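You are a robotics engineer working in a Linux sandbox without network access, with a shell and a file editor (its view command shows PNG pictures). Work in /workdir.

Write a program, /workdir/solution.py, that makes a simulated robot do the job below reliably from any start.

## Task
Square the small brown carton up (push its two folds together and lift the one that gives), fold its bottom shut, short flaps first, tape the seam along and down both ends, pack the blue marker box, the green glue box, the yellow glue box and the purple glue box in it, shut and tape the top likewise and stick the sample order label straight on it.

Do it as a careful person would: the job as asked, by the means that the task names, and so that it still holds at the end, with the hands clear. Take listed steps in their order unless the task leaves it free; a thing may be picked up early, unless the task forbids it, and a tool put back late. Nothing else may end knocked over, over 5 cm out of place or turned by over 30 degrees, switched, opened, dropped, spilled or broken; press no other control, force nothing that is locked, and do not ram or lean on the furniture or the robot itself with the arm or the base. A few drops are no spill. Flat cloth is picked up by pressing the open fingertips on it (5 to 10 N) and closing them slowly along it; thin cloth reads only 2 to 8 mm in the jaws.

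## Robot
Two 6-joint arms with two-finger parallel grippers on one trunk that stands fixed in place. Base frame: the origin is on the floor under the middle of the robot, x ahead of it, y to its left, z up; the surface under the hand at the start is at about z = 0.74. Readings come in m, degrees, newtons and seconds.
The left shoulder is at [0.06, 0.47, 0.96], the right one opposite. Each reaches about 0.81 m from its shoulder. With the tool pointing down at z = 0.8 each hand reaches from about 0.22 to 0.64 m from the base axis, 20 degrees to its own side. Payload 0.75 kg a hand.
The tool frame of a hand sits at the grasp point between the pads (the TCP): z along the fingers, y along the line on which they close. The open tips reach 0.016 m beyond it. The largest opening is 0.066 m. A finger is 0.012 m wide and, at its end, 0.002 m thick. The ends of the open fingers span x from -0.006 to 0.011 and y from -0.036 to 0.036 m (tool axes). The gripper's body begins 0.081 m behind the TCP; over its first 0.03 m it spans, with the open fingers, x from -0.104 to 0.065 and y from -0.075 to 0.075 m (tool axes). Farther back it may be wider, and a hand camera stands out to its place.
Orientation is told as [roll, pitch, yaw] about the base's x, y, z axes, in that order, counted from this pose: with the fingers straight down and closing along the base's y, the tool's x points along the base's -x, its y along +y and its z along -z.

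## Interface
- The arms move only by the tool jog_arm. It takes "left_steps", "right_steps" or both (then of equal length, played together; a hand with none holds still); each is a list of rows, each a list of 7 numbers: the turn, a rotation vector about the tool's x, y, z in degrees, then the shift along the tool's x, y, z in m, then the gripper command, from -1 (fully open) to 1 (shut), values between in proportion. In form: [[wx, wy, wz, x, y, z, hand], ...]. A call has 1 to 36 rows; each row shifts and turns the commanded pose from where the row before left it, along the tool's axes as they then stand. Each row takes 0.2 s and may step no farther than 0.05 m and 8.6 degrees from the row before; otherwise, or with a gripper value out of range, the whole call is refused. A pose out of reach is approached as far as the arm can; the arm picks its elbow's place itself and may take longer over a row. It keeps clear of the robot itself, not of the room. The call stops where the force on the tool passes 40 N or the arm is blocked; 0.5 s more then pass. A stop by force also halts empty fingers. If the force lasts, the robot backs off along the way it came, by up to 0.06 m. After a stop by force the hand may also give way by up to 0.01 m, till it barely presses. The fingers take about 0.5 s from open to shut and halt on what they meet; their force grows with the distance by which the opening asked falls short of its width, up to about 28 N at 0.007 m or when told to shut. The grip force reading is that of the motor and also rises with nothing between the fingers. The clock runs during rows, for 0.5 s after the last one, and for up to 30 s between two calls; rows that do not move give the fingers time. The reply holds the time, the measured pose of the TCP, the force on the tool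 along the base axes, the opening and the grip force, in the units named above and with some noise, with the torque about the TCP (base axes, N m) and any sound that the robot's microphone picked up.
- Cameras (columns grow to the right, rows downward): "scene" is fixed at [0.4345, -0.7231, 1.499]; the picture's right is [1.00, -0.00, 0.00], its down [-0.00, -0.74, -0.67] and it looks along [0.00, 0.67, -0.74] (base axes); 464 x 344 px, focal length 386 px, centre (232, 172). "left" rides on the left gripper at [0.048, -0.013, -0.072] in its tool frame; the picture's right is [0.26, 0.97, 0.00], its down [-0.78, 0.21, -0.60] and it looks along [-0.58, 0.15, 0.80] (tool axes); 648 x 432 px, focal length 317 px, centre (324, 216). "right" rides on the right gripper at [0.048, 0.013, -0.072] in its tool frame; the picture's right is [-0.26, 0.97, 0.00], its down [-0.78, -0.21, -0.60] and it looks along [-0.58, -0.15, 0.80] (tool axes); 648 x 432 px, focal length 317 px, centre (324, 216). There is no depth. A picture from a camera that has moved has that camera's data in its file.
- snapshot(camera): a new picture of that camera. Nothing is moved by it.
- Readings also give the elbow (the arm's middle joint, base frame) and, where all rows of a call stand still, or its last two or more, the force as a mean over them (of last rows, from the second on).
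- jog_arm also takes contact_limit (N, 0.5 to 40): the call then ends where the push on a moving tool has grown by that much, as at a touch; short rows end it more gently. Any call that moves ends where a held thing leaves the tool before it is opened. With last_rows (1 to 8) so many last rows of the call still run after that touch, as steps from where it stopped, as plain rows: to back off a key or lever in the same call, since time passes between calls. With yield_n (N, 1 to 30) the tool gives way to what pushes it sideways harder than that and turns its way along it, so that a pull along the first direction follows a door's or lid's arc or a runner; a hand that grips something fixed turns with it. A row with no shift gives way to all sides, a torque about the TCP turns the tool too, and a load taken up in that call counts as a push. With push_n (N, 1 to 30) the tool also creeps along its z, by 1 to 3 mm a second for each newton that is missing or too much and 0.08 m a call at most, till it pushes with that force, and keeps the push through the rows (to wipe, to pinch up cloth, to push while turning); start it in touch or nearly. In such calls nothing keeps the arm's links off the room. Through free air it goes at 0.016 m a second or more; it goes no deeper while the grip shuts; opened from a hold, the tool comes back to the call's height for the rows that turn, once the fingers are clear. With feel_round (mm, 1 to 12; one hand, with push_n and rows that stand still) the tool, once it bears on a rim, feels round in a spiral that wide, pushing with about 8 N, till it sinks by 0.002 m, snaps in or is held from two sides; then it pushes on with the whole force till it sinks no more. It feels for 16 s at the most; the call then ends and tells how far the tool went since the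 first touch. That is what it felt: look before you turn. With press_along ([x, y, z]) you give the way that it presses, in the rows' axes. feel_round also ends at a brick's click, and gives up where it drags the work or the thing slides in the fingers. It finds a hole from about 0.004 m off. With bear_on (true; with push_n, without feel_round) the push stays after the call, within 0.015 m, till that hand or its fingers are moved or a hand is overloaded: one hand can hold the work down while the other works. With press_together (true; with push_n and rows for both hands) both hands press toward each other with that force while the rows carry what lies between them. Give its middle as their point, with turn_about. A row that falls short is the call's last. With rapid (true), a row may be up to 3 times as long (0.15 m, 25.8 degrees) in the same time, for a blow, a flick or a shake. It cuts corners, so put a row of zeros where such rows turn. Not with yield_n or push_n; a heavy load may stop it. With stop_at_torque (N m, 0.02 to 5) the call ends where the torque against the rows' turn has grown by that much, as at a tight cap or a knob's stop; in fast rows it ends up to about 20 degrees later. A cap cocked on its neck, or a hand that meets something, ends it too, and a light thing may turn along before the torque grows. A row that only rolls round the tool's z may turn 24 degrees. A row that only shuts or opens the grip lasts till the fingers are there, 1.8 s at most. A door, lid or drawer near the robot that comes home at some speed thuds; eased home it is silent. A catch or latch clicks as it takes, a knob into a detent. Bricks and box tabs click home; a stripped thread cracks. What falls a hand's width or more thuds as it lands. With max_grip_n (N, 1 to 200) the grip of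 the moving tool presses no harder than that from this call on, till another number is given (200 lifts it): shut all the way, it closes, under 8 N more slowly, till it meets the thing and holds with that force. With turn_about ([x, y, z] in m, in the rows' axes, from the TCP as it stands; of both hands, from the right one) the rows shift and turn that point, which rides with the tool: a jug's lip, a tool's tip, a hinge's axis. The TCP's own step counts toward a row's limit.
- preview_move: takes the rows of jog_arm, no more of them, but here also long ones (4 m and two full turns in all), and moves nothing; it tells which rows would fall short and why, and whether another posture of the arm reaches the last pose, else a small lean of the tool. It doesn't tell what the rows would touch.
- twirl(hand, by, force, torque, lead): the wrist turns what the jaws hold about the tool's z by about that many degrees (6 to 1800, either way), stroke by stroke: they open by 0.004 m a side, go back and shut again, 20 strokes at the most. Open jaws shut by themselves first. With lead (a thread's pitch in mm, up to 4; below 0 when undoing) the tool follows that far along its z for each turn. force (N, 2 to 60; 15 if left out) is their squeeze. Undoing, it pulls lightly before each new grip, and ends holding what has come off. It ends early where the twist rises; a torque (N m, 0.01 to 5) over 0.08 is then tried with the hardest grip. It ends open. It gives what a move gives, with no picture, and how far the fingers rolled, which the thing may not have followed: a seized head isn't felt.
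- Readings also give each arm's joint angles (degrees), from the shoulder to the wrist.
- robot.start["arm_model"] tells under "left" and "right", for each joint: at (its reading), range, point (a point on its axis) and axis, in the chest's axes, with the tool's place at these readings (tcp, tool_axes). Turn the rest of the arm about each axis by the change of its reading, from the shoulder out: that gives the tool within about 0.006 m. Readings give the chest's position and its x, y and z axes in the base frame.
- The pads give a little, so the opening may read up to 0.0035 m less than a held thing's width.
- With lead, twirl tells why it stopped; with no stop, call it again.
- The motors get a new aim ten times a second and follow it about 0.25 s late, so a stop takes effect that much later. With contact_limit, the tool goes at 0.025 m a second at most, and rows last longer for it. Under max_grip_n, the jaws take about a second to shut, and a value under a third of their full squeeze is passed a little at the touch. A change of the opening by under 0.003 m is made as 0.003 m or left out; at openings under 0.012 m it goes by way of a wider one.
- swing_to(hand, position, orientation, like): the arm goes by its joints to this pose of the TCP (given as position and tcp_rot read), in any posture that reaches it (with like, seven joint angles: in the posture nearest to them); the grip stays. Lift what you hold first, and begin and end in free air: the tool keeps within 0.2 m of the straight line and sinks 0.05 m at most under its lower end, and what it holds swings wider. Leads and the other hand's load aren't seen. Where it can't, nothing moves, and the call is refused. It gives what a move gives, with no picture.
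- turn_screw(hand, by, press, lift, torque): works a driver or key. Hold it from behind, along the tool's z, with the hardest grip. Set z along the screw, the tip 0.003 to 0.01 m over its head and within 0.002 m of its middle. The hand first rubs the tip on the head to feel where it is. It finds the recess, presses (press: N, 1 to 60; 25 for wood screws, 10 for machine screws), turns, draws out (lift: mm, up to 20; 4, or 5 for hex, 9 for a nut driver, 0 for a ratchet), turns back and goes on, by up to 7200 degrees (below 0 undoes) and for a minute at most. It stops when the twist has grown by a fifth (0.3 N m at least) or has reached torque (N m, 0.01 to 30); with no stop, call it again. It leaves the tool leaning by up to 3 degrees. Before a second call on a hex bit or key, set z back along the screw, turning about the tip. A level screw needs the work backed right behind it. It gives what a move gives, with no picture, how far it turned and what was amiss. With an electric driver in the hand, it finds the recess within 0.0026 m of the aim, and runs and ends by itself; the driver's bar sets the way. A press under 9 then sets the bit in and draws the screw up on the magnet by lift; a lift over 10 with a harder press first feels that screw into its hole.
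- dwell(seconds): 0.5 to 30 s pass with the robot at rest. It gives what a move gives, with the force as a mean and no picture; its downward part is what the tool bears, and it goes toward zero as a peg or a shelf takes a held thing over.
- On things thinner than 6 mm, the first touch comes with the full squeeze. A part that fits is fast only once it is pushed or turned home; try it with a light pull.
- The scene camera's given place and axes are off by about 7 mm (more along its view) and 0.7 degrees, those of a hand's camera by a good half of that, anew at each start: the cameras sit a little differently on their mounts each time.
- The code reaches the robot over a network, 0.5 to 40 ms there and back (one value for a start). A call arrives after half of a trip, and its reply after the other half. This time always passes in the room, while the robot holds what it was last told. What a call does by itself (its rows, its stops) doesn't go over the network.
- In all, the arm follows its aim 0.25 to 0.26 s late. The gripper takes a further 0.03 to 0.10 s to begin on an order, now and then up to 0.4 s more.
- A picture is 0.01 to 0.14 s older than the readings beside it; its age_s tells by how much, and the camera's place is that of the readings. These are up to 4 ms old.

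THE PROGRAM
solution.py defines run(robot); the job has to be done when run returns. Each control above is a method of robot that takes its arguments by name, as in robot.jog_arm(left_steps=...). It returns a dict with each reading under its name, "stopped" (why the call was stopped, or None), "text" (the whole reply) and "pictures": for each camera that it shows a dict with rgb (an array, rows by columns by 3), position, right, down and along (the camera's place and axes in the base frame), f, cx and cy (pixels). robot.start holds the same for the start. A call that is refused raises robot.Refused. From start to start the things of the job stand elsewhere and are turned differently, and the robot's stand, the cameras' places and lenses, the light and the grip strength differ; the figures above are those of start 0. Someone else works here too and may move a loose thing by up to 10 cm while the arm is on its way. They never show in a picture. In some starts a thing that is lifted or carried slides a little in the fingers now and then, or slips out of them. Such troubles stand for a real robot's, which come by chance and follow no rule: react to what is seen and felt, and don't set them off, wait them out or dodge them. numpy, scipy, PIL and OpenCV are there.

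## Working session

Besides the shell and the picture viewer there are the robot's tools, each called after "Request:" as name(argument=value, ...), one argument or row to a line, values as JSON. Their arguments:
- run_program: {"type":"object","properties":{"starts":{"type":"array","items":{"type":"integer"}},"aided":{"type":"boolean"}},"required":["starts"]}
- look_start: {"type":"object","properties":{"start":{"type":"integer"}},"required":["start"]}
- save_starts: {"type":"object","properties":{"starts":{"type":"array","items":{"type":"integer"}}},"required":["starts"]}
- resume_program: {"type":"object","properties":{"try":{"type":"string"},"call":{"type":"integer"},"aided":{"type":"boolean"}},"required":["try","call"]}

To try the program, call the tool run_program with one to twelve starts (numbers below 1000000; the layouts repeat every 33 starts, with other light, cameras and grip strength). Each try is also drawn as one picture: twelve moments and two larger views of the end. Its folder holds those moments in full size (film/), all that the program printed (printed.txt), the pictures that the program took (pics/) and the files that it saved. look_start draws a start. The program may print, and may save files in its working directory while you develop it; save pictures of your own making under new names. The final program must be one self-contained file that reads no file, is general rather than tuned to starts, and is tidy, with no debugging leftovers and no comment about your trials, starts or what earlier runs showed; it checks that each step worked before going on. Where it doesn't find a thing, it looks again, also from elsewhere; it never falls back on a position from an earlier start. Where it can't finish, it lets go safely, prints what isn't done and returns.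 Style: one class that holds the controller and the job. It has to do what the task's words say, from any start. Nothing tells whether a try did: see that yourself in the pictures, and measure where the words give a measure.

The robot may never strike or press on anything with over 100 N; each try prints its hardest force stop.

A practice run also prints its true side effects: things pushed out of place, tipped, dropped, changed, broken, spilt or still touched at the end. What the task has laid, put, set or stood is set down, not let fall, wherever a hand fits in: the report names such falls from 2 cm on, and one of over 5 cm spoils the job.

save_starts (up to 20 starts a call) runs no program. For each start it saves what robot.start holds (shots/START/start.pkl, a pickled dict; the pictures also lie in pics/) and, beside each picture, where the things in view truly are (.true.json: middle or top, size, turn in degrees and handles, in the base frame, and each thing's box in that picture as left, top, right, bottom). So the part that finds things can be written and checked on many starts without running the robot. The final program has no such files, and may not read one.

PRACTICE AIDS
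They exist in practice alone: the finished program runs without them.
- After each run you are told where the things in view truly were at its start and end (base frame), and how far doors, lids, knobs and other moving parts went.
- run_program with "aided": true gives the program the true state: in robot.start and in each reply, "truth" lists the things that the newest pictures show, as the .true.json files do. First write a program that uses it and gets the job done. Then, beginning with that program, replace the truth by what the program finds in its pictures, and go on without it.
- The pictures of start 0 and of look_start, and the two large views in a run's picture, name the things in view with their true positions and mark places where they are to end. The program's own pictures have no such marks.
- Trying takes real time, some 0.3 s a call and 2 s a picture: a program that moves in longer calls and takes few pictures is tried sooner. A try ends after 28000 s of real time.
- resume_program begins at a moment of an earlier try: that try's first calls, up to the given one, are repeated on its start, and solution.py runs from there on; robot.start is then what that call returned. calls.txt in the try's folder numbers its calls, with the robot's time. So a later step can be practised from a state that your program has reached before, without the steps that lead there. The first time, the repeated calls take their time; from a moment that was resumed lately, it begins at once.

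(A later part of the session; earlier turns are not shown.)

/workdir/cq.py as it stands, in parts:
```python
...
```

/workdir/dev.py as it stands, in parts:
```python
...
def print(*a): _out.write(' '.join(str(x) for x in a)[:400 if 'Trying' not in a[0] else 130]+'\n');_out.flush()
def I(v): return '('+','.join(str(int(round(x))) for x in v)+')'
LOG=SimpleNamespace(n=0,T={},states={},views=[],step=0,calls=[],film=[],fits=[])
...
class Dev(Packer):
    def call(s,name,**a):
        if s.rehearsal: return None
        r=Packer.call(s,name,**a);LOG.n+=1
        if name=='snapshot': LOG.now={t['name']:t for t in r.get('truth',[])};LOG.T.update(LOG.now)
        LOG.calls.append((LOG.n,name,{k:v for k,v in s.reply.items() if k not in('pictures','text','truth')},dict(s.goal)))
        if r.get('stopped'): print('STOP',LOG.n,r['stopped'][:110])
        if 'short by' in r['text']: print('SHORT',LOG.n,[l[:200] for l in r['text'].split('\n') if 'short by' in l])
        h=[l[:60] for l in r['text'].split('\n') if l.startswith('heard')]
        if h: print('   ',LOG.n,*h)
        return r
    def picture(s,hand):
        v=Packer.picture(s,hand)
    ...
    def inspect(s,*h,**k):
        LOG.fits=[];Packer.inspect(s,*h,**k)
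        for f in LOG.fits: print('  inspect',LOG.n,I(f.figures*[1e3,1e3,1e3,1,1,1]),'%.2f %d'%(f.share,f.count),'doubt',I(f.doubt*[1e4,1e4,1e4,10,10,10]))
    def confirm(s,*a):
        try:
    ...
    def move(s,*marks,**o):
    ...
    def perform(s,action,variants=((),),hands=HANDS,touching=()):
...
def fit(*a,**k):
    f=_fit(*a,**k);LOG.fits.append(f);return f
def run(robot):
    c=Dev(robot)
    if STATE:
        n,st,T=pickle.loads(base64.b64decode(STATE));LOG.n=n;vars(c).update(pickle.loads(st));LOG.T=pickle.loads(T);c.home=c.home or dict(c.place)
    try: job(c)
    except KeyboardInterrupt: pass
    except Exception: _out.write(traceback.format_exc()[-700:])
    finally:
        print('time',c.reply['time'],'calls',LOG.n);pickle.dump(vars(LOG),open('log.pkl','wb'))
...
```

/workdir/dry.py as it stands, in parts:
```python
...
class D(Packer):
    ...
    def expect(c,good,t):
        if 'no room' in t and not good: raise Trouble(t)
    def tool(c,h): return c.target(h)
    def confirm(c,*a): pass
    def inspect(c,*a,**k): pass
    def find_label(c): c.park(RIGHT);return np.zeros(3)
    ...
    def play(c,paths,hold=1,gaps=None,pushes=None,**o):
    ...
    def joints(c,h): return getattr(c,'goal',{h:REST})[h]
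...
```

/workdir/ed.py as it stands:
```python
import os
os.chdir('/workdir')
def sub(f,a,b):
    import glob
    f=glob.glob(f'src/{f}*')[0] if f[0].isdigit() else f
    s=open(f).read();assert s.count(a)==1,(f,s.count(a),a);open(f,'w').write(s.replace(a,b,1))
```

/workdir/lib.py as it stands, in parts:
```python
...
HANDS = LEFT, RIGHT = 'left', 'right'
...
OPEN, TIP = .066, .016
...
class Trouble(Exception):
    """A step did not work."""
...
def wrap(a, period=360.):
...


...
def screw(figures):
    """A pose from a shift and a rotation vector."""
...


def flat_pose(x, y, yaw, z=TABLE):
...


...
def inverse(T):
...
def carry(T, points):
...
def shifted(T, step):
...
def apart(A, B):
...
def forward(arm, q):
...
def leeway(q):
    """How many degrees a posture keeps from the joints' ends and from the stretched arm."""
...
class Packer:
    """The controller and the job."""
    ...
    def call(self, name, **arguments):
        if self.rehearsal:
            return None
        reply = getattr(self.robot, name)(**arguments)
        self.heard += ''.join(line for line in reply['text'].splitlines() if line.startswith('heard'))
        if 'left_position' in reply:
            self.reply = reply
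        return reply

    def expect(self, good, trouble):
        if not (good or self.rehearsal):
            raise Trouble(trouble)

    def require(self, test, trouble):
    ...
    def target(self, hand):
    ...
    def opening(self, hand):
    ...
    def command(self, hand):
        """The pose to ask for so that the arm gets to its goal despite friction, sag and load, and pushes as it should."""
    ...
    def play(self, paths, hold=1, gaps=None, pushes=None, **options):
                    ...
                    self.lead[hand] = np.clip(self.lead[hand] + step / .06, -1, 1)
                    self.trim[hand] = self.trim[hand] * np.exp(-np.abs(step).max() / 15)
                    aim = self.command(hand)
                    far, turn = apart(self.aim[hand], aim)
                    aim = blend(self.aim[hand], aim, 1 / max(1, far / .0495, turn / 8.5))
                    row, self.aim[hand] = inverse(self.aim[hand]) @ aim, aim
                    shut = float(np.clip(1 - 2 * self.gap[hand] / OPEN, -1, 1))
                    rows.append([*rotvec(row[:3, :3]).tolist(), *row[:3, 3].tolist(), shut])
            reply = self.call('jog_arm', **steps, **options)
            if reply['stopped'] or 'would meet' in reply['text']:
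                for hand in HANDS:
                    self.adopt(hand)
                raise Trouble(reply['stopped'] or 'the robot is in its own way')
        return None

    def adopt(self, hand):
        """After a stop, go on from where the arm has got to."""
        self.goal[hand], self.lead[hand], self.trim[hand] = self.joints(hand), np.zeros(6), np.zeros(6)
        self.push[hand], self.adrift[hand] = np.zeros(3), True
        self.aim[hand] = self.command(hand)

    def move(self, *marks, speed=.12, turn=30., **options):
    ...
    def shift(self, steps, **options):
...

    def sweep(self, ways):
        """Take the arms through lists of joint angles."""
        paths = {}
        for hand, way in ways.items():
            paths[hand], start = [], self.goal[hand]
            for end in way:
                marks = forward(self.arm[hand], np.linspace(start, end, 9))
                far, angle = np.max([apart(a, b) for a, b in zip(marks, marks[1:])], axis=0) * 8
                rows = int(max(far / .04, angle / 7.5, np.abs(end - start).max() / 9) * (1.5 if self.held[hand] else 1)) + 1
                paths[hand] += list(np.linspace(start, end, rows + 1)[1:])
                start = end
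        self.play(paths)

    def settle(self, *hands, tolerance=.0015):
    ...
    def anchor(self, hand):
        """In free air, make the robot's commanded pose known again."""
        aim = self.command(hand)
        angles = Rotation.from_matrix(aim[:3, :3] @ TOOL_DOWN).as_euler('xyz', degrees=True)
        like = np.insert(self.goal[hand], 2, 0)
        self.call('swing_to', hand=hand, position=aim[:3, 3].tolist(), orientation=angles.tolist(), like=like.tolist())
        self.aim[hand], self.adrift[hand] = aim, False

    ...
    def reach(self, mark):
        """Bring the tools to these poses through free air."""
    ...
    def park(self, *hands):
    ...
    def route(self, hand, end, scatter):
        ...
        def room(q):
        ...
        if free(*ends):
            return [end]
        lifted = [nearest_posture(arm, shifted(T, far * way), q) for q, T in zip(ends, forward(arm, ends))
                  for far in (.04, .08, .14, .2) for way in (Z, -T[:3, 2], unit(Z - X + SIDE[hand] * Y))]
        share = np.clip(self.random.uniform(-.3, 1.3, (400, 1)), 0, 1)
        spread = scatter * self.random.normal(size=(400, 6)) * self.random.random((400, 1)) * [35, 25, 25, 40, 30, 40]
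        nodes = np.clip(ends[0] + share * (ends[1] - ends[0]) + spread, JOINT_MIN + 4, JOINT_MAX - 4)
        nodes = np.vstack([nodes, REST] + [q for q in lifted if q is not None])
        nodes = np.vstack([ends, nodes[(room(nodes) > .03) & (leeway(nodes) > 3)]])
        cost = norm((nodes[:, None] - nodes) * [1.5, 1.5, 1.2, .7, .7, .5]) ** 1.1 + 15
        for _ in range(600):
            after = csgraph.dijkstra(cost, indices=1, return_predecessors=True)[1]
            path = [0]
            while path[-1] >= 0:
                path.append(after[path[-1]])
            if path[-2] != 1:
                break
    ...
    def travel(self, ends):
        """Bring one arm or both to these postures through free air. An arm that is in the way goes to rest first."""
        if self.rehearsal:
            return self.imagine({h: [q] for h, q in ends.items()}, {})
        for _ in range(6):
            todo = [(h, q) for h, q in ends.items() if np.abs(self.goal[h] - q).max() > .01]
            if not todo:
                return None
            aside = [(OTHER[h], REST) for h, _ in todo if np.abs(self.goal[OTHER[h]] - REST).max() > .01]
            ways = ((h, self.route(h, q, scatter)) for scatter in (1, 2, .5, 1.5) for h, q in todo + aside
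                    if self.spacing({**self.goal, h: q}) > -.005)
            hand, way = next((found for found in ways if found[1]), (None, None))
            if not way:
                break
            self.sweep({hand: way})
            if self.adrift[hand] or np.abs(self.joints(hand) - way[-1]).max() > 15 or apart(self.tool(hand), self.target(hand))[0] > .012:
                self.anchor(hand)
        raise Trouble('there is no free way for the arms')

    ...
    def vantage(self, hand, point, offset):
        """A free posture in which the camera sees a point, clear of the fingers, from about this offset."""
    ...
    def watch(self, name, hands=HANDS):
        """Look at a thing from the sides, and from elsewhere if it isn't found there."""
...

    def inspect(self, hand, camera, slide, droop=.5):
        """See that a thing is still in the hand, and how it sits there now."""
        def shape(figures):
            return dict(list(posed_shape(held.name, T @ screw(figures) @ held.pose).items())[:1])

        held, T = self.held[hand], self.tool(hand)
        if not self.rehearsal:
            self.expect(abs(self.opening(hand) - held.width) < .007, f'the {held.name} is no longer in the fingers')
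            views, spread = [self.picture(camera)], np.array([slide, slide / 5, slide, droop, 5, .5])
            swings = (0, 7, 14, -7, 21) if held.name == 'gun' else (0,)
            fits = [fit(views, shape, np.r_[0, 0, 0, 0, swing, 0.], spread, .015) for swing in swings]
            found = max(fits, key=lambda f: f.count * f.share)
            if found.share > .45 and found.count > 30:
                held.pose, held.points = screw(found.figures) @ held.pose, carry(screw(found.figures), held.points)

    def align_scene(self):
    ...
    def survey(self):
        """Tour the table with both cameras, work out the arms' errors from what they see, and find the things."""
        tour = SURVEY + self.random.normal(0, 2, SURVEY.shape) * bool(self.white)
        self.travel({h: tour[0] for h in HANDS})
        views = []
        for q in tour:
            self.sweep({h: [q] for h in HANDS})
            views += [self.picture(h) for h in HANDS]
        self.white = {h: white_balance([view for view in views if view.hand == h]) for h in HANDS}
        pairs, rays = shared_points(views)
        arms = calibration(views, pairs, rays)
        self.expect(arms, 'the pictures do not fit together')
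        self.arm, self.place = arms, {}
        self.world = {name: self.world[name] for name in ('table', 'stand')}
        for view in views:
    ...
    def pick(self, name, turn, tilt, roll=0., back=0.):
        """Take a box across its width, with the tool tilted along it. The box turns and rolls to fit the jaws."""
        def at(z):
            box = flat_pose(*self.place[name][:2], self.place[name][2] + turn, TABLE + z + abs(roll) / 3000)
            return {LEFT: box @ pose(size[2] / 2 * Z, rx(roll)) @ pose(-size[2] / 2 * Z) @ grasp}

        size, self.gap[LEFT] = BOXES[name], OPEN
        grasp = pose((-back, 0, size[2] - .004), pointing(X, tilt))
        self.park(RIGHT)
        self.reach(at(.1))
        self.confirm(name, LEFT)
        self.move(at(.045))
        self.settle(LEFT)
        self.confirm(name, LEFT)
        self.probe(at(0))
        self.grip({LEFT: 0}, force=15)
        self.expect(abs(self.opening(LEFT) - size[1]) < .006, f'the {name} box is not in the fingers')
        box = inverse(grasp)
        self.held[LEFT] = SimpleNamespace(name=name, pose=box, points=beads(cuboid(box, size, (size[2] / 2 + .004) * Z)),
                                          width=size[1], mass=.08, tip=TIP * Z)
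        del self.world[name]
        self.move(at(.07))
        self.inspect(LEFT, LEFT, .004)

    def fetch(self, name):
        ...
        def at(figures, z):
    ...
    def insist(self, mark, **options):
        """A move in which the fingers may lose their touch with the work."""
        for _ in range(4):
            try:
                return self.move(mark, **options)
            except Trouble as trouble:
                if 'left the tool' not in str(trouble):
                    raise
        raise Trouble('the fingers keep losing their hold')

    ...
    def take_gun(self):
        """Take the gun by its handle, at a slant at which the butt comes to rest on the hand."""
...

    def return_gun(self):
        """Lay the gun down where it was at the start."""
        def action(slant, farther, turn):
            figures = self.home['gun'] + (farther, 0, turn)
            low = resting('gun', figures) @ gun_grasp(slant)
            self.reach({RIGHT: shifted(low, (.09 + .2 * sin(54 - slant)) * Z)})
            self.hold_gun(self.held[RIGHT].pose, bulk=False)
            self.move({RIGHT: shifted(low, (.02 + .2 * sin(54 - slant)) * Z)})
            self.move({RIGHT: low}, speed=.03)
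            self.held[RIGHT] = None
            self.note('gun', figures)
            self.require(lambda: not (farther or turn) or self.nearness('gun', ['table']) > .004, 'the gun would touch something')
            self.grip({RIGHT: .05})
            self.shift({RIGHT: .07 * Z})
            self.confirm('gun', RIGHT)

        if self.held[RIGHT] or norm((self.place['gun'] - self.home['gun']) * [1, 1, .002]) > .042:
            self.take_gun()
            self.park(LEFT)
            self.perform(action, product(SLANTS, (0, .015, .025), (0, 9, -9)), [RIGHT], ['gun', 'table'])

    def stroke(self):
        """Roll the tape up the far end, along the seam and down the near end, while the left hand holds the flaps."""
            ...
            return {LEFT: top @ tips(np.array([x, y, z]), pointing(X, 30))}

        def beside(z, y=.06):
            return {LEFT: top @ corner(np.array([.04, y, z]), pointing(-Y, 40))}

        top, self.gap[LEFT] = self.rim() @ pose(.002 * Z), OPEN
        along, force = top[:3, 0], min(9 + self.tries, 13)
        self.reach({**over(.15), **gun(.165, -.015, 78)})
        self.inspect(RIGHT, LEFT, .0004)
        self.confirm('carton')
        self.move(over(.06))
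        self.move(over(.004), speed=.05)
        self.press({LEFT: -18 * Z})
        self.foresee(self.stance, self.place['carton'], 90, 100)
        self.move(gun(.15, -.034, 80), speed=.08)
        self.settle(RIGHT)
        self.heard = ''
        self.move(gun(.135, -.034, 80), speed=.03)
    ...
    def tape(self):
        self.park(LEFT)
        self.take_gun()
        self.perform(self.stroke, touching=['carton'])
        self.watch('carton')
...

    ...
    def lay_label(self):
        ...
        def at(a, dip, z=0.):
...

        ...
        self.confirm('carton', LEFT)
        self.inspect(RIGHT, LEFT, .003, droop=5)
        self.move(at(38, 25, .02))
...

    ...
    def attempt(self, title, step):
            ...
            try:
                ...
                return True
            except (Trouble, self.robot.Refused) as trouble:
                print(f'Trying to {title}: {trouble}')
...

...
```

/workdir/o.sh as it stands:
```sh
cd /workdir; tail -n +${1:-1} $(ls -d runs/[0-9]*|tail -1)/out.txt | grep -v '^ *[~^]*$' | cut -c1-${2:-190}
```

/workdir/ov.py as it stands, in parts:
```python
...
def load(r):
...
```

```bash
cd /workdir && python3 - <<'E'
from ed import *
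sub('30','''    def inspect(self, hand, camera, slide, droop=.5):
        """See that a thing is still in the hand, and how it sits there now."""
''','''    def inspect(self, hand, cameras, slide, droop=.5, twist=.5):
        """See that a thing is still in the hand, and how it sits there now. Returns whether that could be made out."""
''')
sub('30','''        held, T = self.held[hand], self.tool(hand)
        if not self.rehearsal:
            self.expect(abs(self.opening(hand) - held.width) < .007, f'the {held.name} is no longer in the fingers')
            views, spread = [self.picture(camera)], np.array([slide, slide / 5, slide, droop, 5, .5])
            swings = (0, 7, 14, -7, 21) if held.name == 'gun' else (0,)
            fits = [fit(views, shape, np.r_[0, 0, 0, 0, swing, 0.], spread, .015) for swing in swings]
            found = max(fits, key=lambda f: f.count * f.share)
            if found.share > .45 and found.count > 30:
                held.pose, held.points = screw(found.figures) @ held.pose, carry(screw(found.figures), held.points)
''','''        if self.rehearsal:
            return True
        held, T = self.held[hand], self.tool(hand)
        self.expect(abs(self.opening(hand) - held.width) < .007, f'the {held.name} is no longer in the fingers')
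        views, spread = [self.picture(camera) for camera in cameras], np.array([slide, slide / 5, slide, droop, 5, twist])
        swings = (0, 7, 14, -7, -14) if held.name == 'gun' else (0,)
        found = max((fit(views, shape, np.r_[0, 0, 0, 0, swing, 0.], spread, .015) for swing in swings), key=lambda f: f.count * f.share)
        seen = found.share > .45 and found.count > 30
        if seen:
            held.pose, held.points = screw(found.figures) @ held.pose, carry(screw(found.figures), held.points)
        return seen
''')
sub('40',"""        self.move(at(.07))
        self.inspect(LEFT, LEFT, .004)""","""        self.move(at(.07))
        self.inspect(LEFT, [LEFT], .004)""")
sub('40',"""            self.inspect(LEFT, LEFT, .004)
            self.confirm""","""            self.inspect(LEFT, [LEFT], .004)
            self.confirm""")
sub('70',"self.inspect(RIGHT, LEFT, .003, droop=5)","self.inspect(RIGHT, [LEFT], .003, droop=5)")
sub('60',"""        self.inspect(RIGHT, LEFT, .0004)
""","")
sub('60',"""    def return_gun(self):""","""    def show_gun(self, yaw):
        \"\"\"Hold the gun up before both cameras, to see where its roller is.\"\"\"
        T, self.gap[LEFT] = flat_pose(.43, -.15, yaw, 1.08), OPEN
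        self.reach({RIGHT: T @ inverse(self.held[RIGHT].pose)})
        self.travel({LEFT: self.vantage(LEFT, carry(T, .05 * X), T[:3, :3] @ (0, .24, .17))})
        self.expect(self.inspect(RIGHT, HANDS, .008, 2, 2), 'the gun is not to be made out in the hand')

    def return_gun(self):""")
sub('60',"""        self.perform(self.stroke, touching=['carton'])""","""        self.perform(self.show_gun, [(20,), (0,), (40,)], [RIGHT])
        self.perform(self.stroke, touching=['carton'])""")
sub('60',"""            self.shift({RIGHT: .07 * Z})
            self.confirm('gun', RIGHT)
""","""            self.shift({RIGHT: .07 * Z})
""")
sub('60',"""(0, .015, .025), (0, 9, -9)), [RIGHT], ['gun', 'table'])
""","""(0, .015, .025), (0, 9, -9)), [RIGHT], ['gun', 'table'])
            self.watch('gun', [RIGHT])
""")
sub('dev.py',"""        LOG.fits=[];Packer.inspect(s,*h,**k)
        for f in LOG.fits: print('  inspect',LOG.n,I(f.figures*[1e3,1e3,1e3,1,1,1]),'%.2f %d'%(f.share,f.count),'doubt',I(f.doubt*[1e4,1e4,1e4,10,10,10]))
""","""        LOG.fits=[];ok=Packer.inspect(s,*h,**k)
        if LOG.fits:
            f=max(LOG.fits,key=lambda f:f.count*f.share);o='';t=LOG.T.get('blue tape gun')
            if t and s.held[h[0]].name=='gun':
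                W=inverse(s.tool(RIGHT)@s.held[RIGHT].pose);a,b=carry(W,t['centre']),carry(W,t['handles'][0])-(-.094,-.017,0);o='true roller'+I((a+1.5*(a-b)*[0,1,1])*1e3)+' centre'+I(a*1e3)
            print('  inspect',LOG.n,I(f.figures*[1e3,1e3,1e3,1,1,1]),'%.2f %d'%(f.share,f.count),o)
        return ok
""")
sub('dry.py',"def inspect(c,*a,**k): pass","def inspect(c,*a,**k): return True")
E
cat > ex/k2.py <<'E'
def _tape(c):
    c.park(LEFT)
    for d in (0,0,0),(.012,0,0),(-.008,0,.007),(.004,0,-.005):
        g=gun_grasp
        globals()['gun_grasp']=lambda s,t=0.,g=g,d=d: shifted(g(s,t),np.array(d)*(s!=54))
        c.take_gun();globals()['gun_grasp']=g
        c.perform(c.show_gun,[(20,),(0,)],[RIGHT])
        c.return_gun()
Dev.tape=_tape
E
python3 mk.py dev from=106_start130:6 last=6 ex=ex/k2.py film=0 lenient=1
```

```text
resume /workdir/runs/106_start130 call 183
```

Request:
resume_program(
  try="106_start130",
  call=183,
  aided=true,
)

```text
start 130: the program ran to its end; ended at 869 s after 238 calls; force stops 2, the hardest at 40 N; side effects: none; picture: runs/108_start130/film.png
truly, at the start (base frame, m): small brown carton middle [0.38, 0.025, 0.742], turned -90.0 degrees; blue marker box middle [0.546, 0.2, 0.76], turned -178.0 degrees; small brown carton inside top [0.335, 0.025, 0.828], turned -90.0 degrees; green glue box middle [0.537, 0.28, 0.761], turned 7.0 degrees; yellow glue box middle [0.31, 0.23, 0.754], turned 0.0 degrees; purple glue box middle [0.418, 0.348, 0.754], turned -109.0 degrees; sample order label middle [0.475, -0.36, 0.815], turned -90.0 degrees; small brown carton back wall middle [0.38, -0.145, 0.752], turned to 178.0 degrees (shut 90.0, open 0.0); small brown carton back bottom flap middle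 [0.286, -0.145, 0.752], turned to 0.0 degrees (shut 90.0, open 0.0); small brown carton back top flap middle [0.474, -0.145, 0.752], turned to 0.0 degrees (shut 90.0, open 0.0); small brown carton front bottom flap middle [0.286, 0.025, 0.742], turned to 0.0 degrees (shut 90.0, open 0.0); small brown carton left wall middle [0.38, 0.06, 0.749], turned to 2.0 degrees (shut 90.0, open 0.0); small brown carton left bottom flap middle [0.29, 0.06, 0.749], turned to 0.0 degrees (shut 90.0, open 0.0); small brown carton front top flap middle [0.474, 0.025, 0.742], turned to 0.0 degrees (shut 90.0, open 0.0); small brown carton left top flap middle [0.47, 0.06, 0.749], turned to 0.0 degrees (shut 90.0, open 0.0); label feeder middle [0.501, -0.36, 0.777], turned -90.0 degrees
truly, at the end (base frame, m): small brown carton middle [0.343, -0.128, 0.876], turned -18.0 degrees; blue marker box middle [0.282, 0.362, 0.76], turned -180.0 degrees; sample order label middle [0.474, -0.358, 0.815], turned -92.0 degrees; small brown carton front bottom flap middle [0.354, -0.095, 0.954], turned to 51.9 degrees (shut 90.0, open 0.0); label feeder middle [0.5, -0.358, 0.777], turned -92.0 degrees; blue tape gun middle [0.434, -0.493, 0.769], turned 2.0 degrees; small brown carton right bottom flap middle [0.45, -0.07, 0.913], turned to 104.2 degrees (shut 90.0, open 0.0); small brown carton right wall middle [0.489, -0.085, 0.876], turned to 87.7 degrees (shut 90.0, open 0.0); small brown carton back bottom flap middle [0.393, 0.003, 0.954], turned to 51.8 degrees (shut 90.0, open 0.0); small brown carton back wall middle [0.404, 0.035, 0.876], turned to 92.3 degrees (shut 90.0, open 0.0); small brown carton left bottom flap middle [0.297, -0.022, 0.913], turned to 104.2 degrees (shut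 90.0, open 0.0)
truly, parts that move: small brown carton back wall turns from 90 (shut) to 0 (open) degrees: 178 at the start, 92.3 to 178 on the way, 92.3 at the end; small brown carton back bottom flap turns from 90 (shut) to 0 (open) degrees: 0 at the start, 0 to 51.8 on the way, 51.8 at the end; small brown carton back top flap turns from 90 (shut) to 0 (open) degrees: 0 at the start, 0 to 0.3 on the way, 0.3 at the end; small brown carton front bottom flap turns from 90 (shut) to 0 (open) degrees: 0 at the start, 0 to 51.9 on the way, 51.9 at the end; small brown carton left wall turns from 90 (shut) to 0 (open) degrees: 2 at the start, 2 to 87.7 on the way, 87.7 at the end; small brown carton left bottom flap turns from 90 (shut) to 0 (open) degrees: 0 at the start, 0 to 104.2 on the way, 104.2 at the end; small brown carton front top flap turns from 90 (shut) to 0 (open) degrees: 0 at the start, 0 to 2 on the way, 2 at the end; small brown carton left top flap turns from 90 (shut) to 0 (open) degrees: 0 at the start, 0 to 0 on the way, 0 at the end
```

```bash
cd /workdir && ./o.sh | grep -v "conf" | cut -c1-120; n=$(./o.sh | grep inspect | head -2 | awk '{printf "%d:held,%d:held,", $2-1,$2}' | sed 's/,$//'); python3 ov.py 108 $n 2 0.8
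```

```text
== 6 tape the bottom n183 t312
  do action [28, 9] [0]
  do show_gun [20] [0]
  inspect 203 (2,0,-3,0,-2,0) 0.81 167 true roller(5,0,6) centre(5,-2,-1)
  do action [14, 0, 0] [0]
  see 213 gun  (392,-490,12) moved(1,4,1) err(-2,6,1) 0.85 115
  do action [42, 9] [0]
  do show_gun [20] [0]
  inspect 233 (-5,0,-10,1,1,1) 0.73 194 true roller(4,-3,1) centre(4,-3,0)
  do action [14, 0, 0] [0]
  see 243 gun  (379,-492,12) moved(-12,2,1) err(-2,6,1) 0.86 117
  do action [14, 0] [0]
  do show_gun [20] [0]
  inspect 260 (9,0,7,-1,-9,0) 0.78 167 true roller(4,-4,5) centre(4,-3,0)
  do action [14, 0, 0] [0]
  see 270 gun  (403,-487,12) moved(12,7,2) err(-3,6,1) 0.85 115
  do action [50, 9] [0]
  tight right 4
STOP 278 stopped in row 9 (right hand): the force on the tool changed by as much as was asked; the commanded pose now l
Trying to tape the bottom: stopped in row 9 (right hand): the force on the tool changed by as much as was asked; the com
  see 292 gun  (403,-491,13) moved(-1,-1,0) err(-2,2,2) 0.89 226
  do action [50, 9] [0]
  tight right 5
  do show_gun [20] [0]
  inspect 311 (1,0,-12,0,3,0) 0.77 202 true roller(4,-2,3) centre(4,-2,-1)
  do action [50, 0.025, -9] [0]
  see 321 gun  (415,-488,2) moved(-1,7,0) err(-2,6,1) 0.81 105 0.78 109 upended 5
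  do action [50, 0] [0]
  do show_gun [20] [0]
  inspect 340 (-7,1,-19,1,4,1) 0.78 185 true roller(4,-4,2) centre(4,-3,0)
  do action [50, 0.025, -9] [0]
  see 350 gun  (403,-488,2) moved(-13,7,0) err(-2,6,1) 0.78 109 0.77 111 upended 5
  do action [22, 9] [0]
  do show_gun [20] [0]
  inspect 368 (3,0,-1,0,-1,0) 0.83 177 true roller(4,-1,6) centre(4,-2,0)
  do action [50, 0.025, -9] [0]
  see 378 gun  (432,-487,3) moved(16,7,1) err(-2,6,1) 0.89 111
  do action [50, 0] [0]
STOP 386 stopped in row 9 (right hand): the force on the tool passed its limit at 40 N (the readings are from after the
Trying to tape the bottom: stopped in row 9 (right hand): the force on the tool passed its limit at 40 N (the readings a
  see 400 gun  (432,-490,3) moved(0,0,-1) err(-2,3,1) 0.89 209
  do action [50, 0] [0]
STOP 409 stopped in row 9 (right hand): the force on the tool passed its limit at 40 N (the readings are from after the
Trying to tape the bottom: stopped in row 9 (right hand): the force on the tool passed its limit at 40 N (the readings a
Not done: tape the bottom; put the gun down; turn the carton over; spread the top flaps; pack the yellow box; pack the p
time 868.7 calls 421
```

View /workdir/v/a.png

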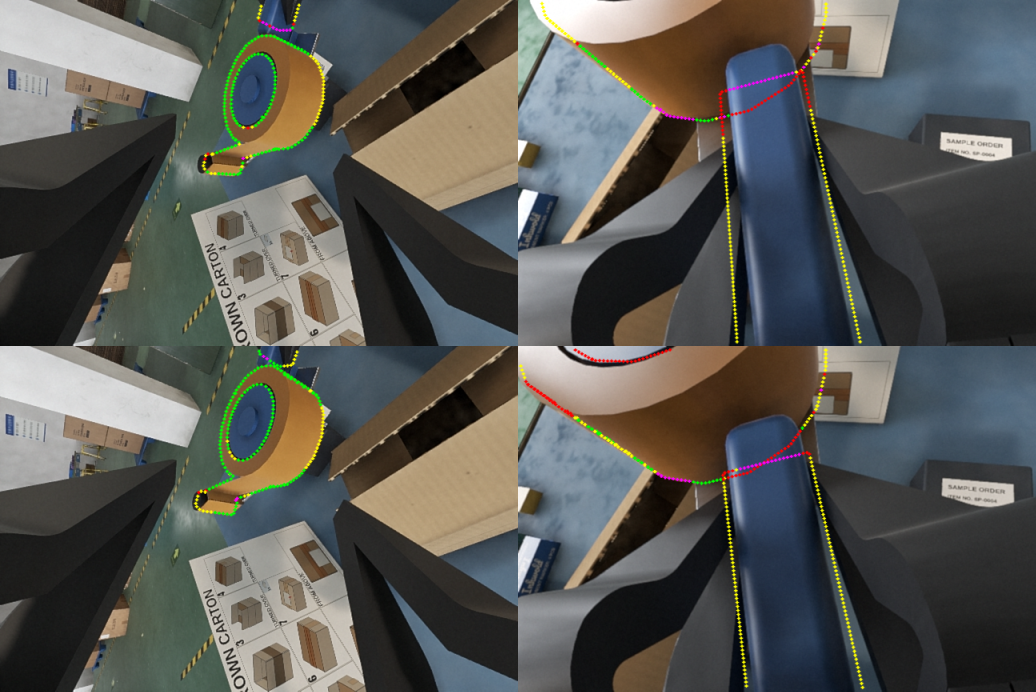

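```bash
cd /workdir && sed -n '/== 8/,/== 11/p' runs/106_start128/out.txt | cut -c1-260 | head -44; python3 cq.py 106_start128 231-249 r | cut -c1-140; python3 - <<'E'
import pickle
s=pickle.load(open('/workdir/shots/0/start.pkl','rb'))
print([j['range'] for j in s['arm_model']['right']['joints']] if 'joints' in s['arm_model']['right'] else s['arm_model']['right'])
L=pickle.load(open('/workdir/runs/106_start128/log.pkl','rb'))
for n,name,r,g in L['calls']:
    if 231<=n<=233: print(n,name,r['right_joint angles'],g['right'].round())
print(pickle.loads(L['states'][8][1])['arm']['right'].zero)
E
```

```text
== 8 turn the carton over n230 t420
  do action [1] [0, 1]
SHORT 232 ['right hand out of reach, approached as far as the arm can: row 11 (row 11: joint 4 at its end (1 is at the shoulder); short by 0.028 m and 6.0 degrees)']
Trying to turn the carton over: it found no way there; nothing moved
SHORT 238 ['right hand out of reach, approached as far as the arm can: row 3 (row 3: joint 4 at its end (1 is at the shoulder); short by 0.01 m and 1.0 degrees)']
SHORT 239 ['right hand out of reach, approached as far as the arm can: row 2 (row 2: joint 4 at its end (1 is at the shoulder); short by 0.012 m and 1.0 degrees)']
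SHORT 240 ['right hand out of reach, approached as far as the arm can: row 2 (row 2: joint 4 at its end (1 is at the shoulder); short by 0.012 m and 0.0 degrees)']
SHORT 242 ['right hand out of reach, approached as far as the arm can: row 1 (row 1: joint 4 at its end (1 is at the shoulder); short by 0.019 m and 5.0 degrees)']
STOP 243 stopped (right hand): the arm was blocked; the commanded pose is now the measured one
  see 245 carton  (369,-45,-19,89,98,100,86,100) moved(0,0,0) err(1,1,0) 0.98 185
  do action [1] [0, 1]
SHORT 248 ["right hand out of reach, approached as far as the arm can: row 1 (row 1: the arm can't take that pose from this posture; short by 0.02 m and 2.0 degrees)"]
  conf 250 carton (-1,-1,0) 79 0
  see 266 carton  (381,26,-26,91,3,-1,1,-2) moved(1,1,-1) err(2,0,1) 0.93 296
[268] end B(343,-53,792) y153 t90 FB90 LW88 RB102 
== 9 spread the top flaps n268 t488
  do action [] [0, 0]
  conf 271 carton (-3,-2,0) 49 2
  do action [] [0, 0]
  conf 278 carton (-2,3,1) 46 0
  see 286 carton  (380,30,-25,91,-18,-23,-23,-22) moved(-1,5,1) err(2,0,1) 0.88 254
[288] end B(343,-49,792) y154 t90 BB90 BT-22 FT-22 LT-21 LW88 RB102 RT-20 
== 10 pack the yellow box n288 t527
  do pick [0, 0, 0] [0]
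  conf 291 yellow (-4,3,0) 99 0
  conf 295 yellow (0,1,0) 124 1
  inspect 299 (-3,0,1,0,-1,0) 0.99 124 doubt (12,4,8,5,11,4)
  do lower [0, 0] [0]
  inspect 301 (1,0,1,0,0,0) 0.93 71 doubt (8,5,12,5,16,5)
  conf 302 carton (-3,-2,0) 57 5
  do shove [0, 0] [0]
  conf 316 carton (2,12,1) 123 10
  inside y=9000 y(-30,46,25,14,7)
Trying to pack the yellow box: the carton is not where it was
  see 327 carton  (384,44,-24,91,-14,-23,-22,-23) moved(4,13,1) err(1,0,1) 0.90 278
  do shove [0, 0] [0]
  conf 335 carton (3,7,1) 109 23
  inside y=-32 y(-30,47,24,13,6)
Trying to pack the yellow box: the arms cannot get at it
  see 343 carton  (387,52,-25,91,-15,-24,-22,-22) moved(0,1,-1) err(0,0,0) 0.90 275
  do shove [0, 0] [0]
  conf 351 carton (3,8,1) 151 9
  inside y=-32 y(-31,47,23,13,5)
Trying to pack the yellow box: the arms cannot get at it
231 jog_a (427,-445,835) e (-1,-1,-1) rot (0,0,0) F (3,0,-4) gap 49.7 f 0.1 q (5,10,150,-169,30,-5) 
232 jog_a (414,-378,852) e (90,-201,-36) rot (-30,-59,-31) F (-2,0,-2) gap 65.8 f 0.1 q (26,24,147,-42,-77,-163) 
233 jog_a (415,-378,852) e (91,-201,-36) rot (-30,-59,-31) F (-1,1,-1) gap 65.8 f 0.1 q (26,24,147,-42,-77,-163) 
234 jog_a (415,-378,852) e (91,-201,-36) rot (-30,-59,-31) F (0,1,-1) gap 65.8 f 0.0 q (26,24,147,-42,-77,-163) 
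235 jog_a (415,-377,853) e (91,-201,-35) rot (-30,-59,-31) F (0,0,-1) gap 65.8 f 0.1 q (26,24,147,-42,-77,-163) 
236 jog_a (415,-377,852) e (91,-200,-36) rot (-30,-59,-31) F (-2,1,-1) gap 65.8 f 0.1 q (26,24,147,-42,-77,-163) 
237 jog_a (415,-377,853) e (91,-200,-35) rot (-30,-59,-31) F (-1,0,-1) gap 65.8 f 0.1 q (26,24,147,-42,-77,-163) 
238 jog_a (409,-365,867) e (91,-169,-38) rot (-30,-58,-30) F (0,-3,-4) gap 65.8 f 0.0 q (23,19,151,-46,-76,-161) 
239 jog_a (408,-356,870) e (91,-161,-76) rot (-30,-56,-27) F (1,-6,-5) gap 65.8 f 0.0 q (23,8,151,-49,-69,-153) 
240 jog_a (412,-345,875) e (94,-149,-110) rot (-30,-56,-28) F (1,-5,-5) gap 65.8 f 0.0 q (22,-2,150,-53,-62,-143) 
241 jog_a (412,-344,877) e (95,-149,-109) rot (-30,-55,-28) F (2,-7,-5) gap 65.8 f 0.1 q (22,-2,150,-53,-62,-143) 
242 jog_a (415,-343,878) e (110,-106,-277) rot (0,33,-147) F (0,-10,-4) gap 65.8 f 0.1 q (39,-15,90,9,87,-60) 
243 swing (416,-343,880) e (111,-106,-275) rot (1,33,-145) F (1,-2,-2) gap 65.8 f 0.2 q (39,-15,90,9,87,-60) STOP
247 jog_a (416,-343,879) e (111,-107,-276) rot (0,33,-147) F (1,1,1) gap 65.8 f 0.0 q (39,-15,90,9,87,-60) 
248 jog_a (414,-324,859) e (90,-147,-29) rot (-29,-54,-26) F (-4,-2,2) gap 65.8 f 0.0 q (26,24,147,-42,-77,-163) 
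249 swing (322,-177,885) e (-2,0,-3) rot (0,0,0) F (2,1,3) gap 65.8 f 0.0 q (26,24,147,-42,-77,-163) 
{'at': [52.51, 19.93, 0.0, 67.03, 0.01, 93.83, 52.46], 'range': [[-175.0, 175.0], [-104.0, 70.0], [0.0, 0.0], [2.0, 178.0], [-175.0, 175.0], [-105.0, 126.0], [-175.0, 175.0]], 'point': [[0.06, -0.47, -0.0481], [0.06, -0.47, 0.0], [0.06, -0.47, 0.0], [0.1563, -0.3445, 0.2617], [0.2779, -0.186, 0.2724], [0.3386, -0.1068, 0.2777], [0.3377, -0.1079, 0.1729]], 'axis': [[0.0, 0.0, 1.0], [-0.7934, 0.6086, 0.0], [0.0, 0.0, 0.0], [-0.7934, 0.6086, 0.0], [0.6078, 0.7923, 0.0531], [-0.7935, 0.6086, 0.0001], [-0.0085, -0.0108, -0.9999]], 'slides': [False, False, False, False, False, False, False], 'tcp': [0.337, -0.1089, 0.0779], 'tool_axes': [[-1.0, 0.0, 0.0077], [0.0, 0.9999, -0.0108], [-0.0077, -0.0108, -0.9999]]}
231 jog_arm [4.5, 10.0, 0.0, 150.1, -170.0, 30.1, -3.6] [   5.   10.  150. -169.   30.   -5.]
232 jog_arm [13.2, 2.5, 0.0, 142.1, -161.3, 0.1, -73.3] [  26.   24.  147.  -42.  -77. -163.]
233 jog_arm [13.2, 2.5, 0.0, 142.0, -161.8, 0.1, -72.9] [  26.   24.  147.  -42.  -77. -163.]
[ 1.0567402   0.16003109 -0.59121329 -2.85809208 -0.14538992  1.33252489]
```

```bash
cd /workdir && cat > t_sg.py <<'E'
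import sys,glob,pickle,numpy as np
for r in sys.argv[1:]:
  for d in sorted(glob.glob(f'runs/{r}*')):
    L=pickle.load(open(d+'/log.pkl','rb'));C=[c for c in L['calls'] if c[1]!='snapshot'];o='';k=0
    for a,b in zip(C,C[1:]):
        for h in('left','right'):
            q=np.delete(b[2][h+'_joint angles'],2);e=np.abs(q-b[3][h]).max()
            x=a[3][h][4]*b[3][h][4]<0;k+=x
            if e>15 and np.abs(np.delete(a[2][h+'_joint angles'],2)-a[3][h]).max()<15: o+=f' {b[0]}{h[0]}:{e:.0f}'+'x'*int(x)+f'({a[3][h][4]:.0f}>{b[3][h][4]:.0f})'
    print(d[5:],'crossings',k,'swings',sum(c[1]=='swing_to' for c in C),'dt %.1f'%np.median([b[2]['time']-a[2]['time'] for a,b in zip(C,C[1:]) if b[1]=='swing_to'] or [0]),o)
E
python3 t_sg.py 097 101 106
```

```text
097_start113 crossings 6 swings 3 dt 0.8  364l:78x(89>-30)
097_start115 crossings 2 swings 2 dt 0.7 
097_start116 crossings 2 swings 2 dt 0.7 
097_start120 crossings 2 swings 3 dt 0.8  247r:77x(37>-47)
101_start121 crossings 2 swings 3 dt 0.8  232r:109x(37>-75)
101_start122 crossings 2 swings 2 dt 0.7 
101_start123 crossings 2 swings 5 dt 0.8 
101_start124 crossings 2 swings 2 dt 0.8 
106_start127 crossings 4 swings 4 dt 0.8  333l:58x(80>-45)
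106_start128 crossings 8 swings 5 dt 0.8  232r:120x(30>-77)
106_start129 crossings 0 swings 4 dt 0.8 
106_start130 crossings 2 swings 2 dt 0.7 
```

```bash
cd /workdir && python3 - <<'E'
from ed import *
sub('10','''        if self.rehearsal:
            return None
        reply = getattr(self.robot, name)(**arguments)
        self.heard += ''.join(line for line in reply['text'].splitlines() if line.startswith('heard'))
        if 'left_position' in reply:
            self.reply = reply
        return reply
''','''        """Call the robot. If it refuses or stops, go on from where the arms have got to."""
        if self.rehearsal:
            return None
        try:
            reply = getattr(self.robot, name)(**arguments)
        except self.robot.Refused as refusal:
            reply = {'text': '', 'stopped': str(refusal)}
        self.heard += ''.join(line for line in reply['text'].splitlines() if line.startswith('heard'))
        if 'left_position' in reply:
            self.reply = reply
        if reply['stopped'] or 'would meet' in reply['text']:
            self.adopt(*HANDS)
            raise Trouble(reply['stopped'] or 'the robot is in its own way')
        return reply
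''')
sub('10','''            reply = self.call('jog_arm', **steps, **options)
            if reply['stopped'] or 'would meet' in reply['text']:
                for hand in HANDS:
                    self.adopt(hand)
                raise Trouble(reply['stopped'] or 'the robot is in its own way')
''','''            self.call('jog_arm', **steps, **options)
''')
sub('10','''    def adopt(self, hand):
        """After a stop, go on from where the arm has got to."""
        self.goal[hand], self.lead[hand], self.trim[hand] = self.joints(hand), np.zeros(6), np.zeros(6)
        self.push[hand], self.adrift[hand] = np.zeros(3), True
        self.aim[hand] = self.command(hand)
''','''    def adopt(self, *hands):
        for hand in hands:
            self.goal[hand], self.lead[hand], self.trim[hand] = self.joints(hand), np.zeros(6), np.zeros(6)
            self.push[hand], self.adrift[hand] = np.zeros(3), True
            self.aim[hand] = self.command(hand)
''')
sub('10','''    def sweep(self, ways):
        """Take the arms through lists of joint angles."""
        paths = {}
        for hand, way in ways.items():
            paths[hand], start = [], self.goal[hand]
            for end in way:
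                marks = forward(self.arm[hand], np.linspace(start, end, 9))
                far, angle = np.max([apart(a, b) for a, b in zip(marks, marks[1:])], axis=0) * 8
                rows = int(max(far / .04, angle / 7.5, np.abs(end - start).max() / 9) * (1.5 if self.held[hand] else 1)) + 1
                paths[hand] += list(np.linspace(start, end, rows + 1)[1:])
                start = end
        self.play(paths)
''','''    def sweep(self, ends):
        """Take the arms to these postures by their joints. Rows cannot follow that where a wrist is straight, so it swings there."""
        paths = {}
        for hand, end in ends.items():
            start = self.goal[hand]
            if start[4] * end[4] < 0:
                shares = np.clip((np.sign(start[4]) * np.array([14, -14]) - start[4]) / (end - start)[4], 0, 1)
                self.sweep({hand: start + shares[0] * (end - start)})
                start = self.goal[hand] = start + shares[1] * (end - start)
                self.anchor(hand)
            marks = forward(self.arm[hand], np.linspace(start, end, 9))
            far, angle = np.max([apart(a, b) for a, b in zip(marks, marks[1:])], axis=0) * 8
            rows = int(max(far / .04, angle / 7.5, np.abs(end - start).max() / 9) * (1.5 if self.held[hand] else 1)) + 1
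            paths[hand] = np.linspace(start, end, rows + 1)[1:]
        self.play(paths)
''')
sub('10','''        """In free air, make the robot's commanded pose known again."""''','''        """In free air, swing to the goal, which makes the robot's commanded pose known again."""''')
sub('20','''            self.sweep({hand: way})
            if self.adrift[hand] or np.abs(self.joints(hand) - way[-1]).max() > 15 or apart(self.tool(hand), self.target(hand))[0] > .012:
                self.anchor(hand)
''','''            for q in way:
                self.sweep({hand: q})
                if np.abs(self.joints(hand) - q).max() > 20:
                    self.adopt(hand)
                    break
            if self.adrift[hand] or apart(self.tool(hand), self.target(hand))[0] > .012:
                self.anchor(hand)
''')
sub('20',"nodes[(room(nodes) > .03) & (leeway(nodes) > 3)]","nodes[(room(nodes) > .03) & (leeway(nodes) > 3) & (np.abs(nodes[:, 4]) > 14)]")
sub('30',"self.sweep({h: [q] for h in HANDS})","self.sweep({h: q for h in HANDS})")
sub('80',"except (Trouble, self.robot.Refused) as trouble:","except Trouble as trouble:")
sub('dev.py',"""        r=Packer.call(s,name,**a);LOG.n+=1
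        if name""","""        s.robot.last={'text':'','stopped':'refused'}
        try: return Packer.call(s,name,**a)
        finally: s.log(name,s.robot.last)
    def log(s,name,r):
        LOG.n+=1
        if name""")
sub('dev.py',"""        if h: print('   ',LOG.n,*h)
        return r
""","""        if h: print('   ',LOG.n,*h)
""")
sub('dev.py',"""def run(robot):
    c=Dev(robot)""","""class Proxy:
    def __init__(s,r): s.r=r;s.start=r.start;s.Refused=r.Refused
    def __getattr__(s,name):
        def f(**a): s.last=getattr(s.r,name)(**a);return s.last
        return f
def run(robot):
    c=Dev(Proxy(robot))""")
sub('dry.py',"    def tool(c,h)","    def joints(c,h): return c.goal[h]\n    def tool(c,h)")
E
python3 mk.py lib; OMP_NUM_THREADS=1 python3 dry.py 0 29; python3 mk.py dev from=106_start128:10 last=10 v=10 tries=1
```

```text
 0 0.41,-0.03,-90 0.37,-0.05,-20 0.37,-0.05,-20 p b y Ttape the topr5 ok 12s
29 0.41,0.03,-100 0.37,-0.05,-20 0.37,-0.05,-20 g p b y ok 25s
ok
resume /workdir/runs/106_start128 call 288
```

Request:
resume_program(
  try="106_start128",
  call=289,
  aided=true,
)

```text
start 128: the program ran to its end; ended at 587 s after 40 calls; force stops 0; side effects: none; picture: runs/109_start128/film.png
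truly, at the start (base frame, m): small brown carton middle [0.332, 0.063, 0.742], turned -96.0 degrees; blue marker box middle [0.45, 0.273, 0.76], turned -3.0 degrees; small brown carton inside top [0.287, 0.068, 0.828], turned -96.0 degrees; green glue box middle [0.478, 0.408, 0.761], turned -78.0 degrees; yellow glue box middle [0.25, 0.265, 0.754], turned -106.0 degrees; purple glue box middle [0.356, 0.404, 0.754], turned 13.0 degrees; sample order label middle [0.505, -0.288, 0.815], turned -80.0 degrees; small brown carton back wall middle [0.315, -0.106, 0.752], turned to 178.0 degrees (shut 90.0, open 0.0); small brown carton back top flap middle [0.408, -0.115, 0.752], turned to 0.0 degrees (shut 90.0, open 0.0); small brown carton front top flap middle [0.425, 0.054, 0.742], turned to 0.0 degrees (shut 90.0, open 0.0); small brown carton left wall middle [0.335, 0.098, 0.749], turned to 2.0 degrees (shut 90.0, open 0.0); small brown carton back bottom flap middle [0.221, -0.096, 0.752], turned to 0.0 degrees (shut 90.0, open 0.0); small brown carton left top flap middle [0.425, 0.089, 0.749], turned to 0.0 degrees (shut 90.0, open 0.0); small brown carton front bottom flap middle [0.239, 0.073, 0.742], turned to 0.0 degrees (shut 90.0, open 0.0); small brown carton left bottom flap middle [0.246, 0.108, 0.749], turned to 0.0 degrees (shut 90.0, open 0.0); label feeder middle [0.53, -0.284, 0.777], turned -80.0 degrees
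truly, at the end (base frame, m): small brown carton middle [0.347, -0.048, 0.792], turned 154.0 degrees; blue marker box middle [0.38, 0.537, 0.76], turned -90.0 degrees; small brown carton inside top [0.385, 0.03, 0.748], turned 154.0 degrees; green glue box middle [0.478, 0.408, 0.761], turned -78.0 degrees; yellow glue box middle [0.407, 0.084, 0.768], turned 154.0 degrees; purple glue box middle [0.299, 0.559, 0.754], turned -91.0 degrees; sample order label middle [0.505, -0.288, 0.815], turned -80.0 degrees; small brown carton back top flap middle [0.424, 0.125, 0.883], turned to -21.4 degrees (shut 90.0, open 0.0); small brown carton right top flap middle [0.259, 0.091, 0.88], turned to -19.5 degrees (shut 90.0, open 0.0); small brown carton front top flap middle [0.34, -0.061, 0.884], turned to -19.6 degrees (shut 90.0, open 0.0); small brown carton left top flap middle [0.505, -0.028, 0.88], turned to -20.2 degrees (shut 90.0, open 0.0); small brown carton back wall middle [0.417, 0.111, 0.792], turned to 92.3 degrees (shut 90.0, open 0.0); small brown carton right wall middle [0.272, 0.085, 0.792], turned to 87.7 degrees (shut 90.0, open 0.0); small brown carton left wall middle [0.491, -0.022, 0.792], turned to 87.7 degrees (shut 90.0, open 0.0); small brown carton right bottom flap middle [0.312, 0.067, 0.749], turned to 94.9 degrees (shut 90.0, open 0.0); small brown carton back bottom flap middle [0.398, 0.072, 0.742], turned to 90.4 degrees (shut 90.0, open 0.0)
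truly, parts that move: small brown carton back wall turns from 90 (shut) to 0 (open) degrees: 178 at the start, 48.5 to 178 on the way, 92.3 at the end; small brown carton back top flap turns from 90 (shut) to 0 (open) degrees: 0 at the start, -42.8 to 2.2 on the way, -21.4 at the end; small brown carton front top flap turns from 90 (shut) to 0 (open) degrees: 0 at the start, -39.6 to 3.2 on the way, -19.6 at the end; small brown carton left wall turns from 90 (shut) to 0 (open) degrees: 2 at the start, 2 to 131.5 on the way, 87.7 at the end; small brown carton back bottom flap turns from 90 (shut) to 0 (open) degrees: 0 at the start, 0 to 90.6 on the way, 90.4 at the end; small brown carton left top flap turns from 90 (shut) to 0 (open) degrees: 0 at the start, -40.3 to 0 on the way, -20.2 at the end; small brown carton front bottom flap turns from 90 (shut) to 0 (open) degrees: 0 at the start, 0 to 90.6 on the way, 90.4 at the end; small brown carton left bottom flap turns from 90 (shut) to 0 (open) degrees: 0 at the start, 0 to 172 on the way, 93.8 at the end
```

```bash
cd /workdir && ./o.sh | cut -c1-110; cat > t_bx.py <<'E'
"""t_bx.py RUN: true boxes in the carton's frame at every picture of steps 10-14"""
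import sys,glob,pickle,lib
from lib import *
def I(v): return '('+','.join('%d'%round(x) for x in v)+')'
L=pickle.load(open(glob.glob(f'runs/{sys.argv[1]}*')[0]+'/log.pkl','rb'));last=''
for v in L['views']:
    if 10<=v['step']<=14:
        f=v['place']['carton'][:3];o=''
        for k,t in v['truth'].items():
            p=carry(inverse(flat_pose(*f)),t['centre'])*1e3
            if k.endswith('box') and abs(p[0])<120 and abs(p[1])<85: o+=' '+k[0]+I(np.r_[p,wrap(t['yaw']-f[2],180),t['tilt']])
        if o and o!=last: print(v['n'],v['hand'][0],o);last=o
E
python3 t_bx.py 109
```

```text
== 10 pack the yellow box n288 t536
  do pick [0, 0, 0] [0]
  conf 293 yellow (-3,2,0) 92 0
[295]  L(458,561,807) e(1,-1,-2) F(2,0,2) g66| B(342,-54,792) y153 t90 FT-20 
  conf 298 yellow (-1,2,0) 124 1
[300]  L(456,563,764) e(0,-1,0) F(1,1,3) g66| B(342,-54,792) y153 t90 FT-20 
[303]  L(456,563,834) e(0,-1,0) F(-1,0,-4) g51| B(342,-54,792) y153 t90 BT-22 FT-20 
  inspect 304 (-2,0,3,0,-1,0) 0.99 117 
  do lower [0, 0] [0]
  inspect 307 (1,0,0,0,0,0) 0.96 73 
  conf 308 carton (-3,-8,-1) 59 7
[310]  L(398,67,831) e(2,1,1) F(1,-2,1) g51| B(342,-54,792) y153 t90 BB90 BT-22 FB90 FT-20 LB100 LT-20 LW88 RB
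[313]  L(397,64,787) e(1,-2,7) F(0,0,7) g51| B(342,-54,792) y153 t90 BB90 BT-22 FB90 FT-20 LB95 LT-20 LW88 RB9
[316]  L(384,40,1003) e(2,2,-1) F(1,1,-3) g58| B(342,-54,792) y153 t90 BB90 BT-21 FT-20 LB94 LT-20 LW88 RB95 R
  do shove [0, 0] [0]
[319]  L(383,34,817) e(1,0,1) F(1,-2,2) g0| B(342,-54,792) y153 t90 BB90 BT-21 FB90 FT-20 LB94 LT-20 LW88 RB95
[321]  L(382,34,778) e(1,0,2) F(1,-1,1) g0| B(342,-54,792) y153 t90 BB90 BT-21 FB90 FT-20 LB94 LT-20 LW88 RB95
[323]  L(392,54,778) e(0,-3,2) F(-3,2,1) g0| B(346,-48,792) y154 t90 BB90 BT-21 FB90 FT-20 LB94 LW88 RB95 RT-2
[325]  L(383,35,997) e(1,1,1) F(-6,10,-3) g0| B(347,-48,792) y154 t90 BB90 BT-21 FB90 FT-20 LT-20 LW88 RB95 RT
  conf 327 carton (0,-1,1) 122 2
  inside y=1 y(-1,58,28,0,1)
[328] end B(347,-48,792) y154 t90 BB90 BT-21 FT-20 LT-20 LW88 RB95 RT-20 
time 587.1 calls 328Traceback (most recent call last):
  File "/workdir/t_bx.py", line 10, in <module>
    p=carry(inverse(flat_pose(*f)),t['centre'])*1e3
                                   ~^^^^^^^^^^
KeyError: 'centre'
```

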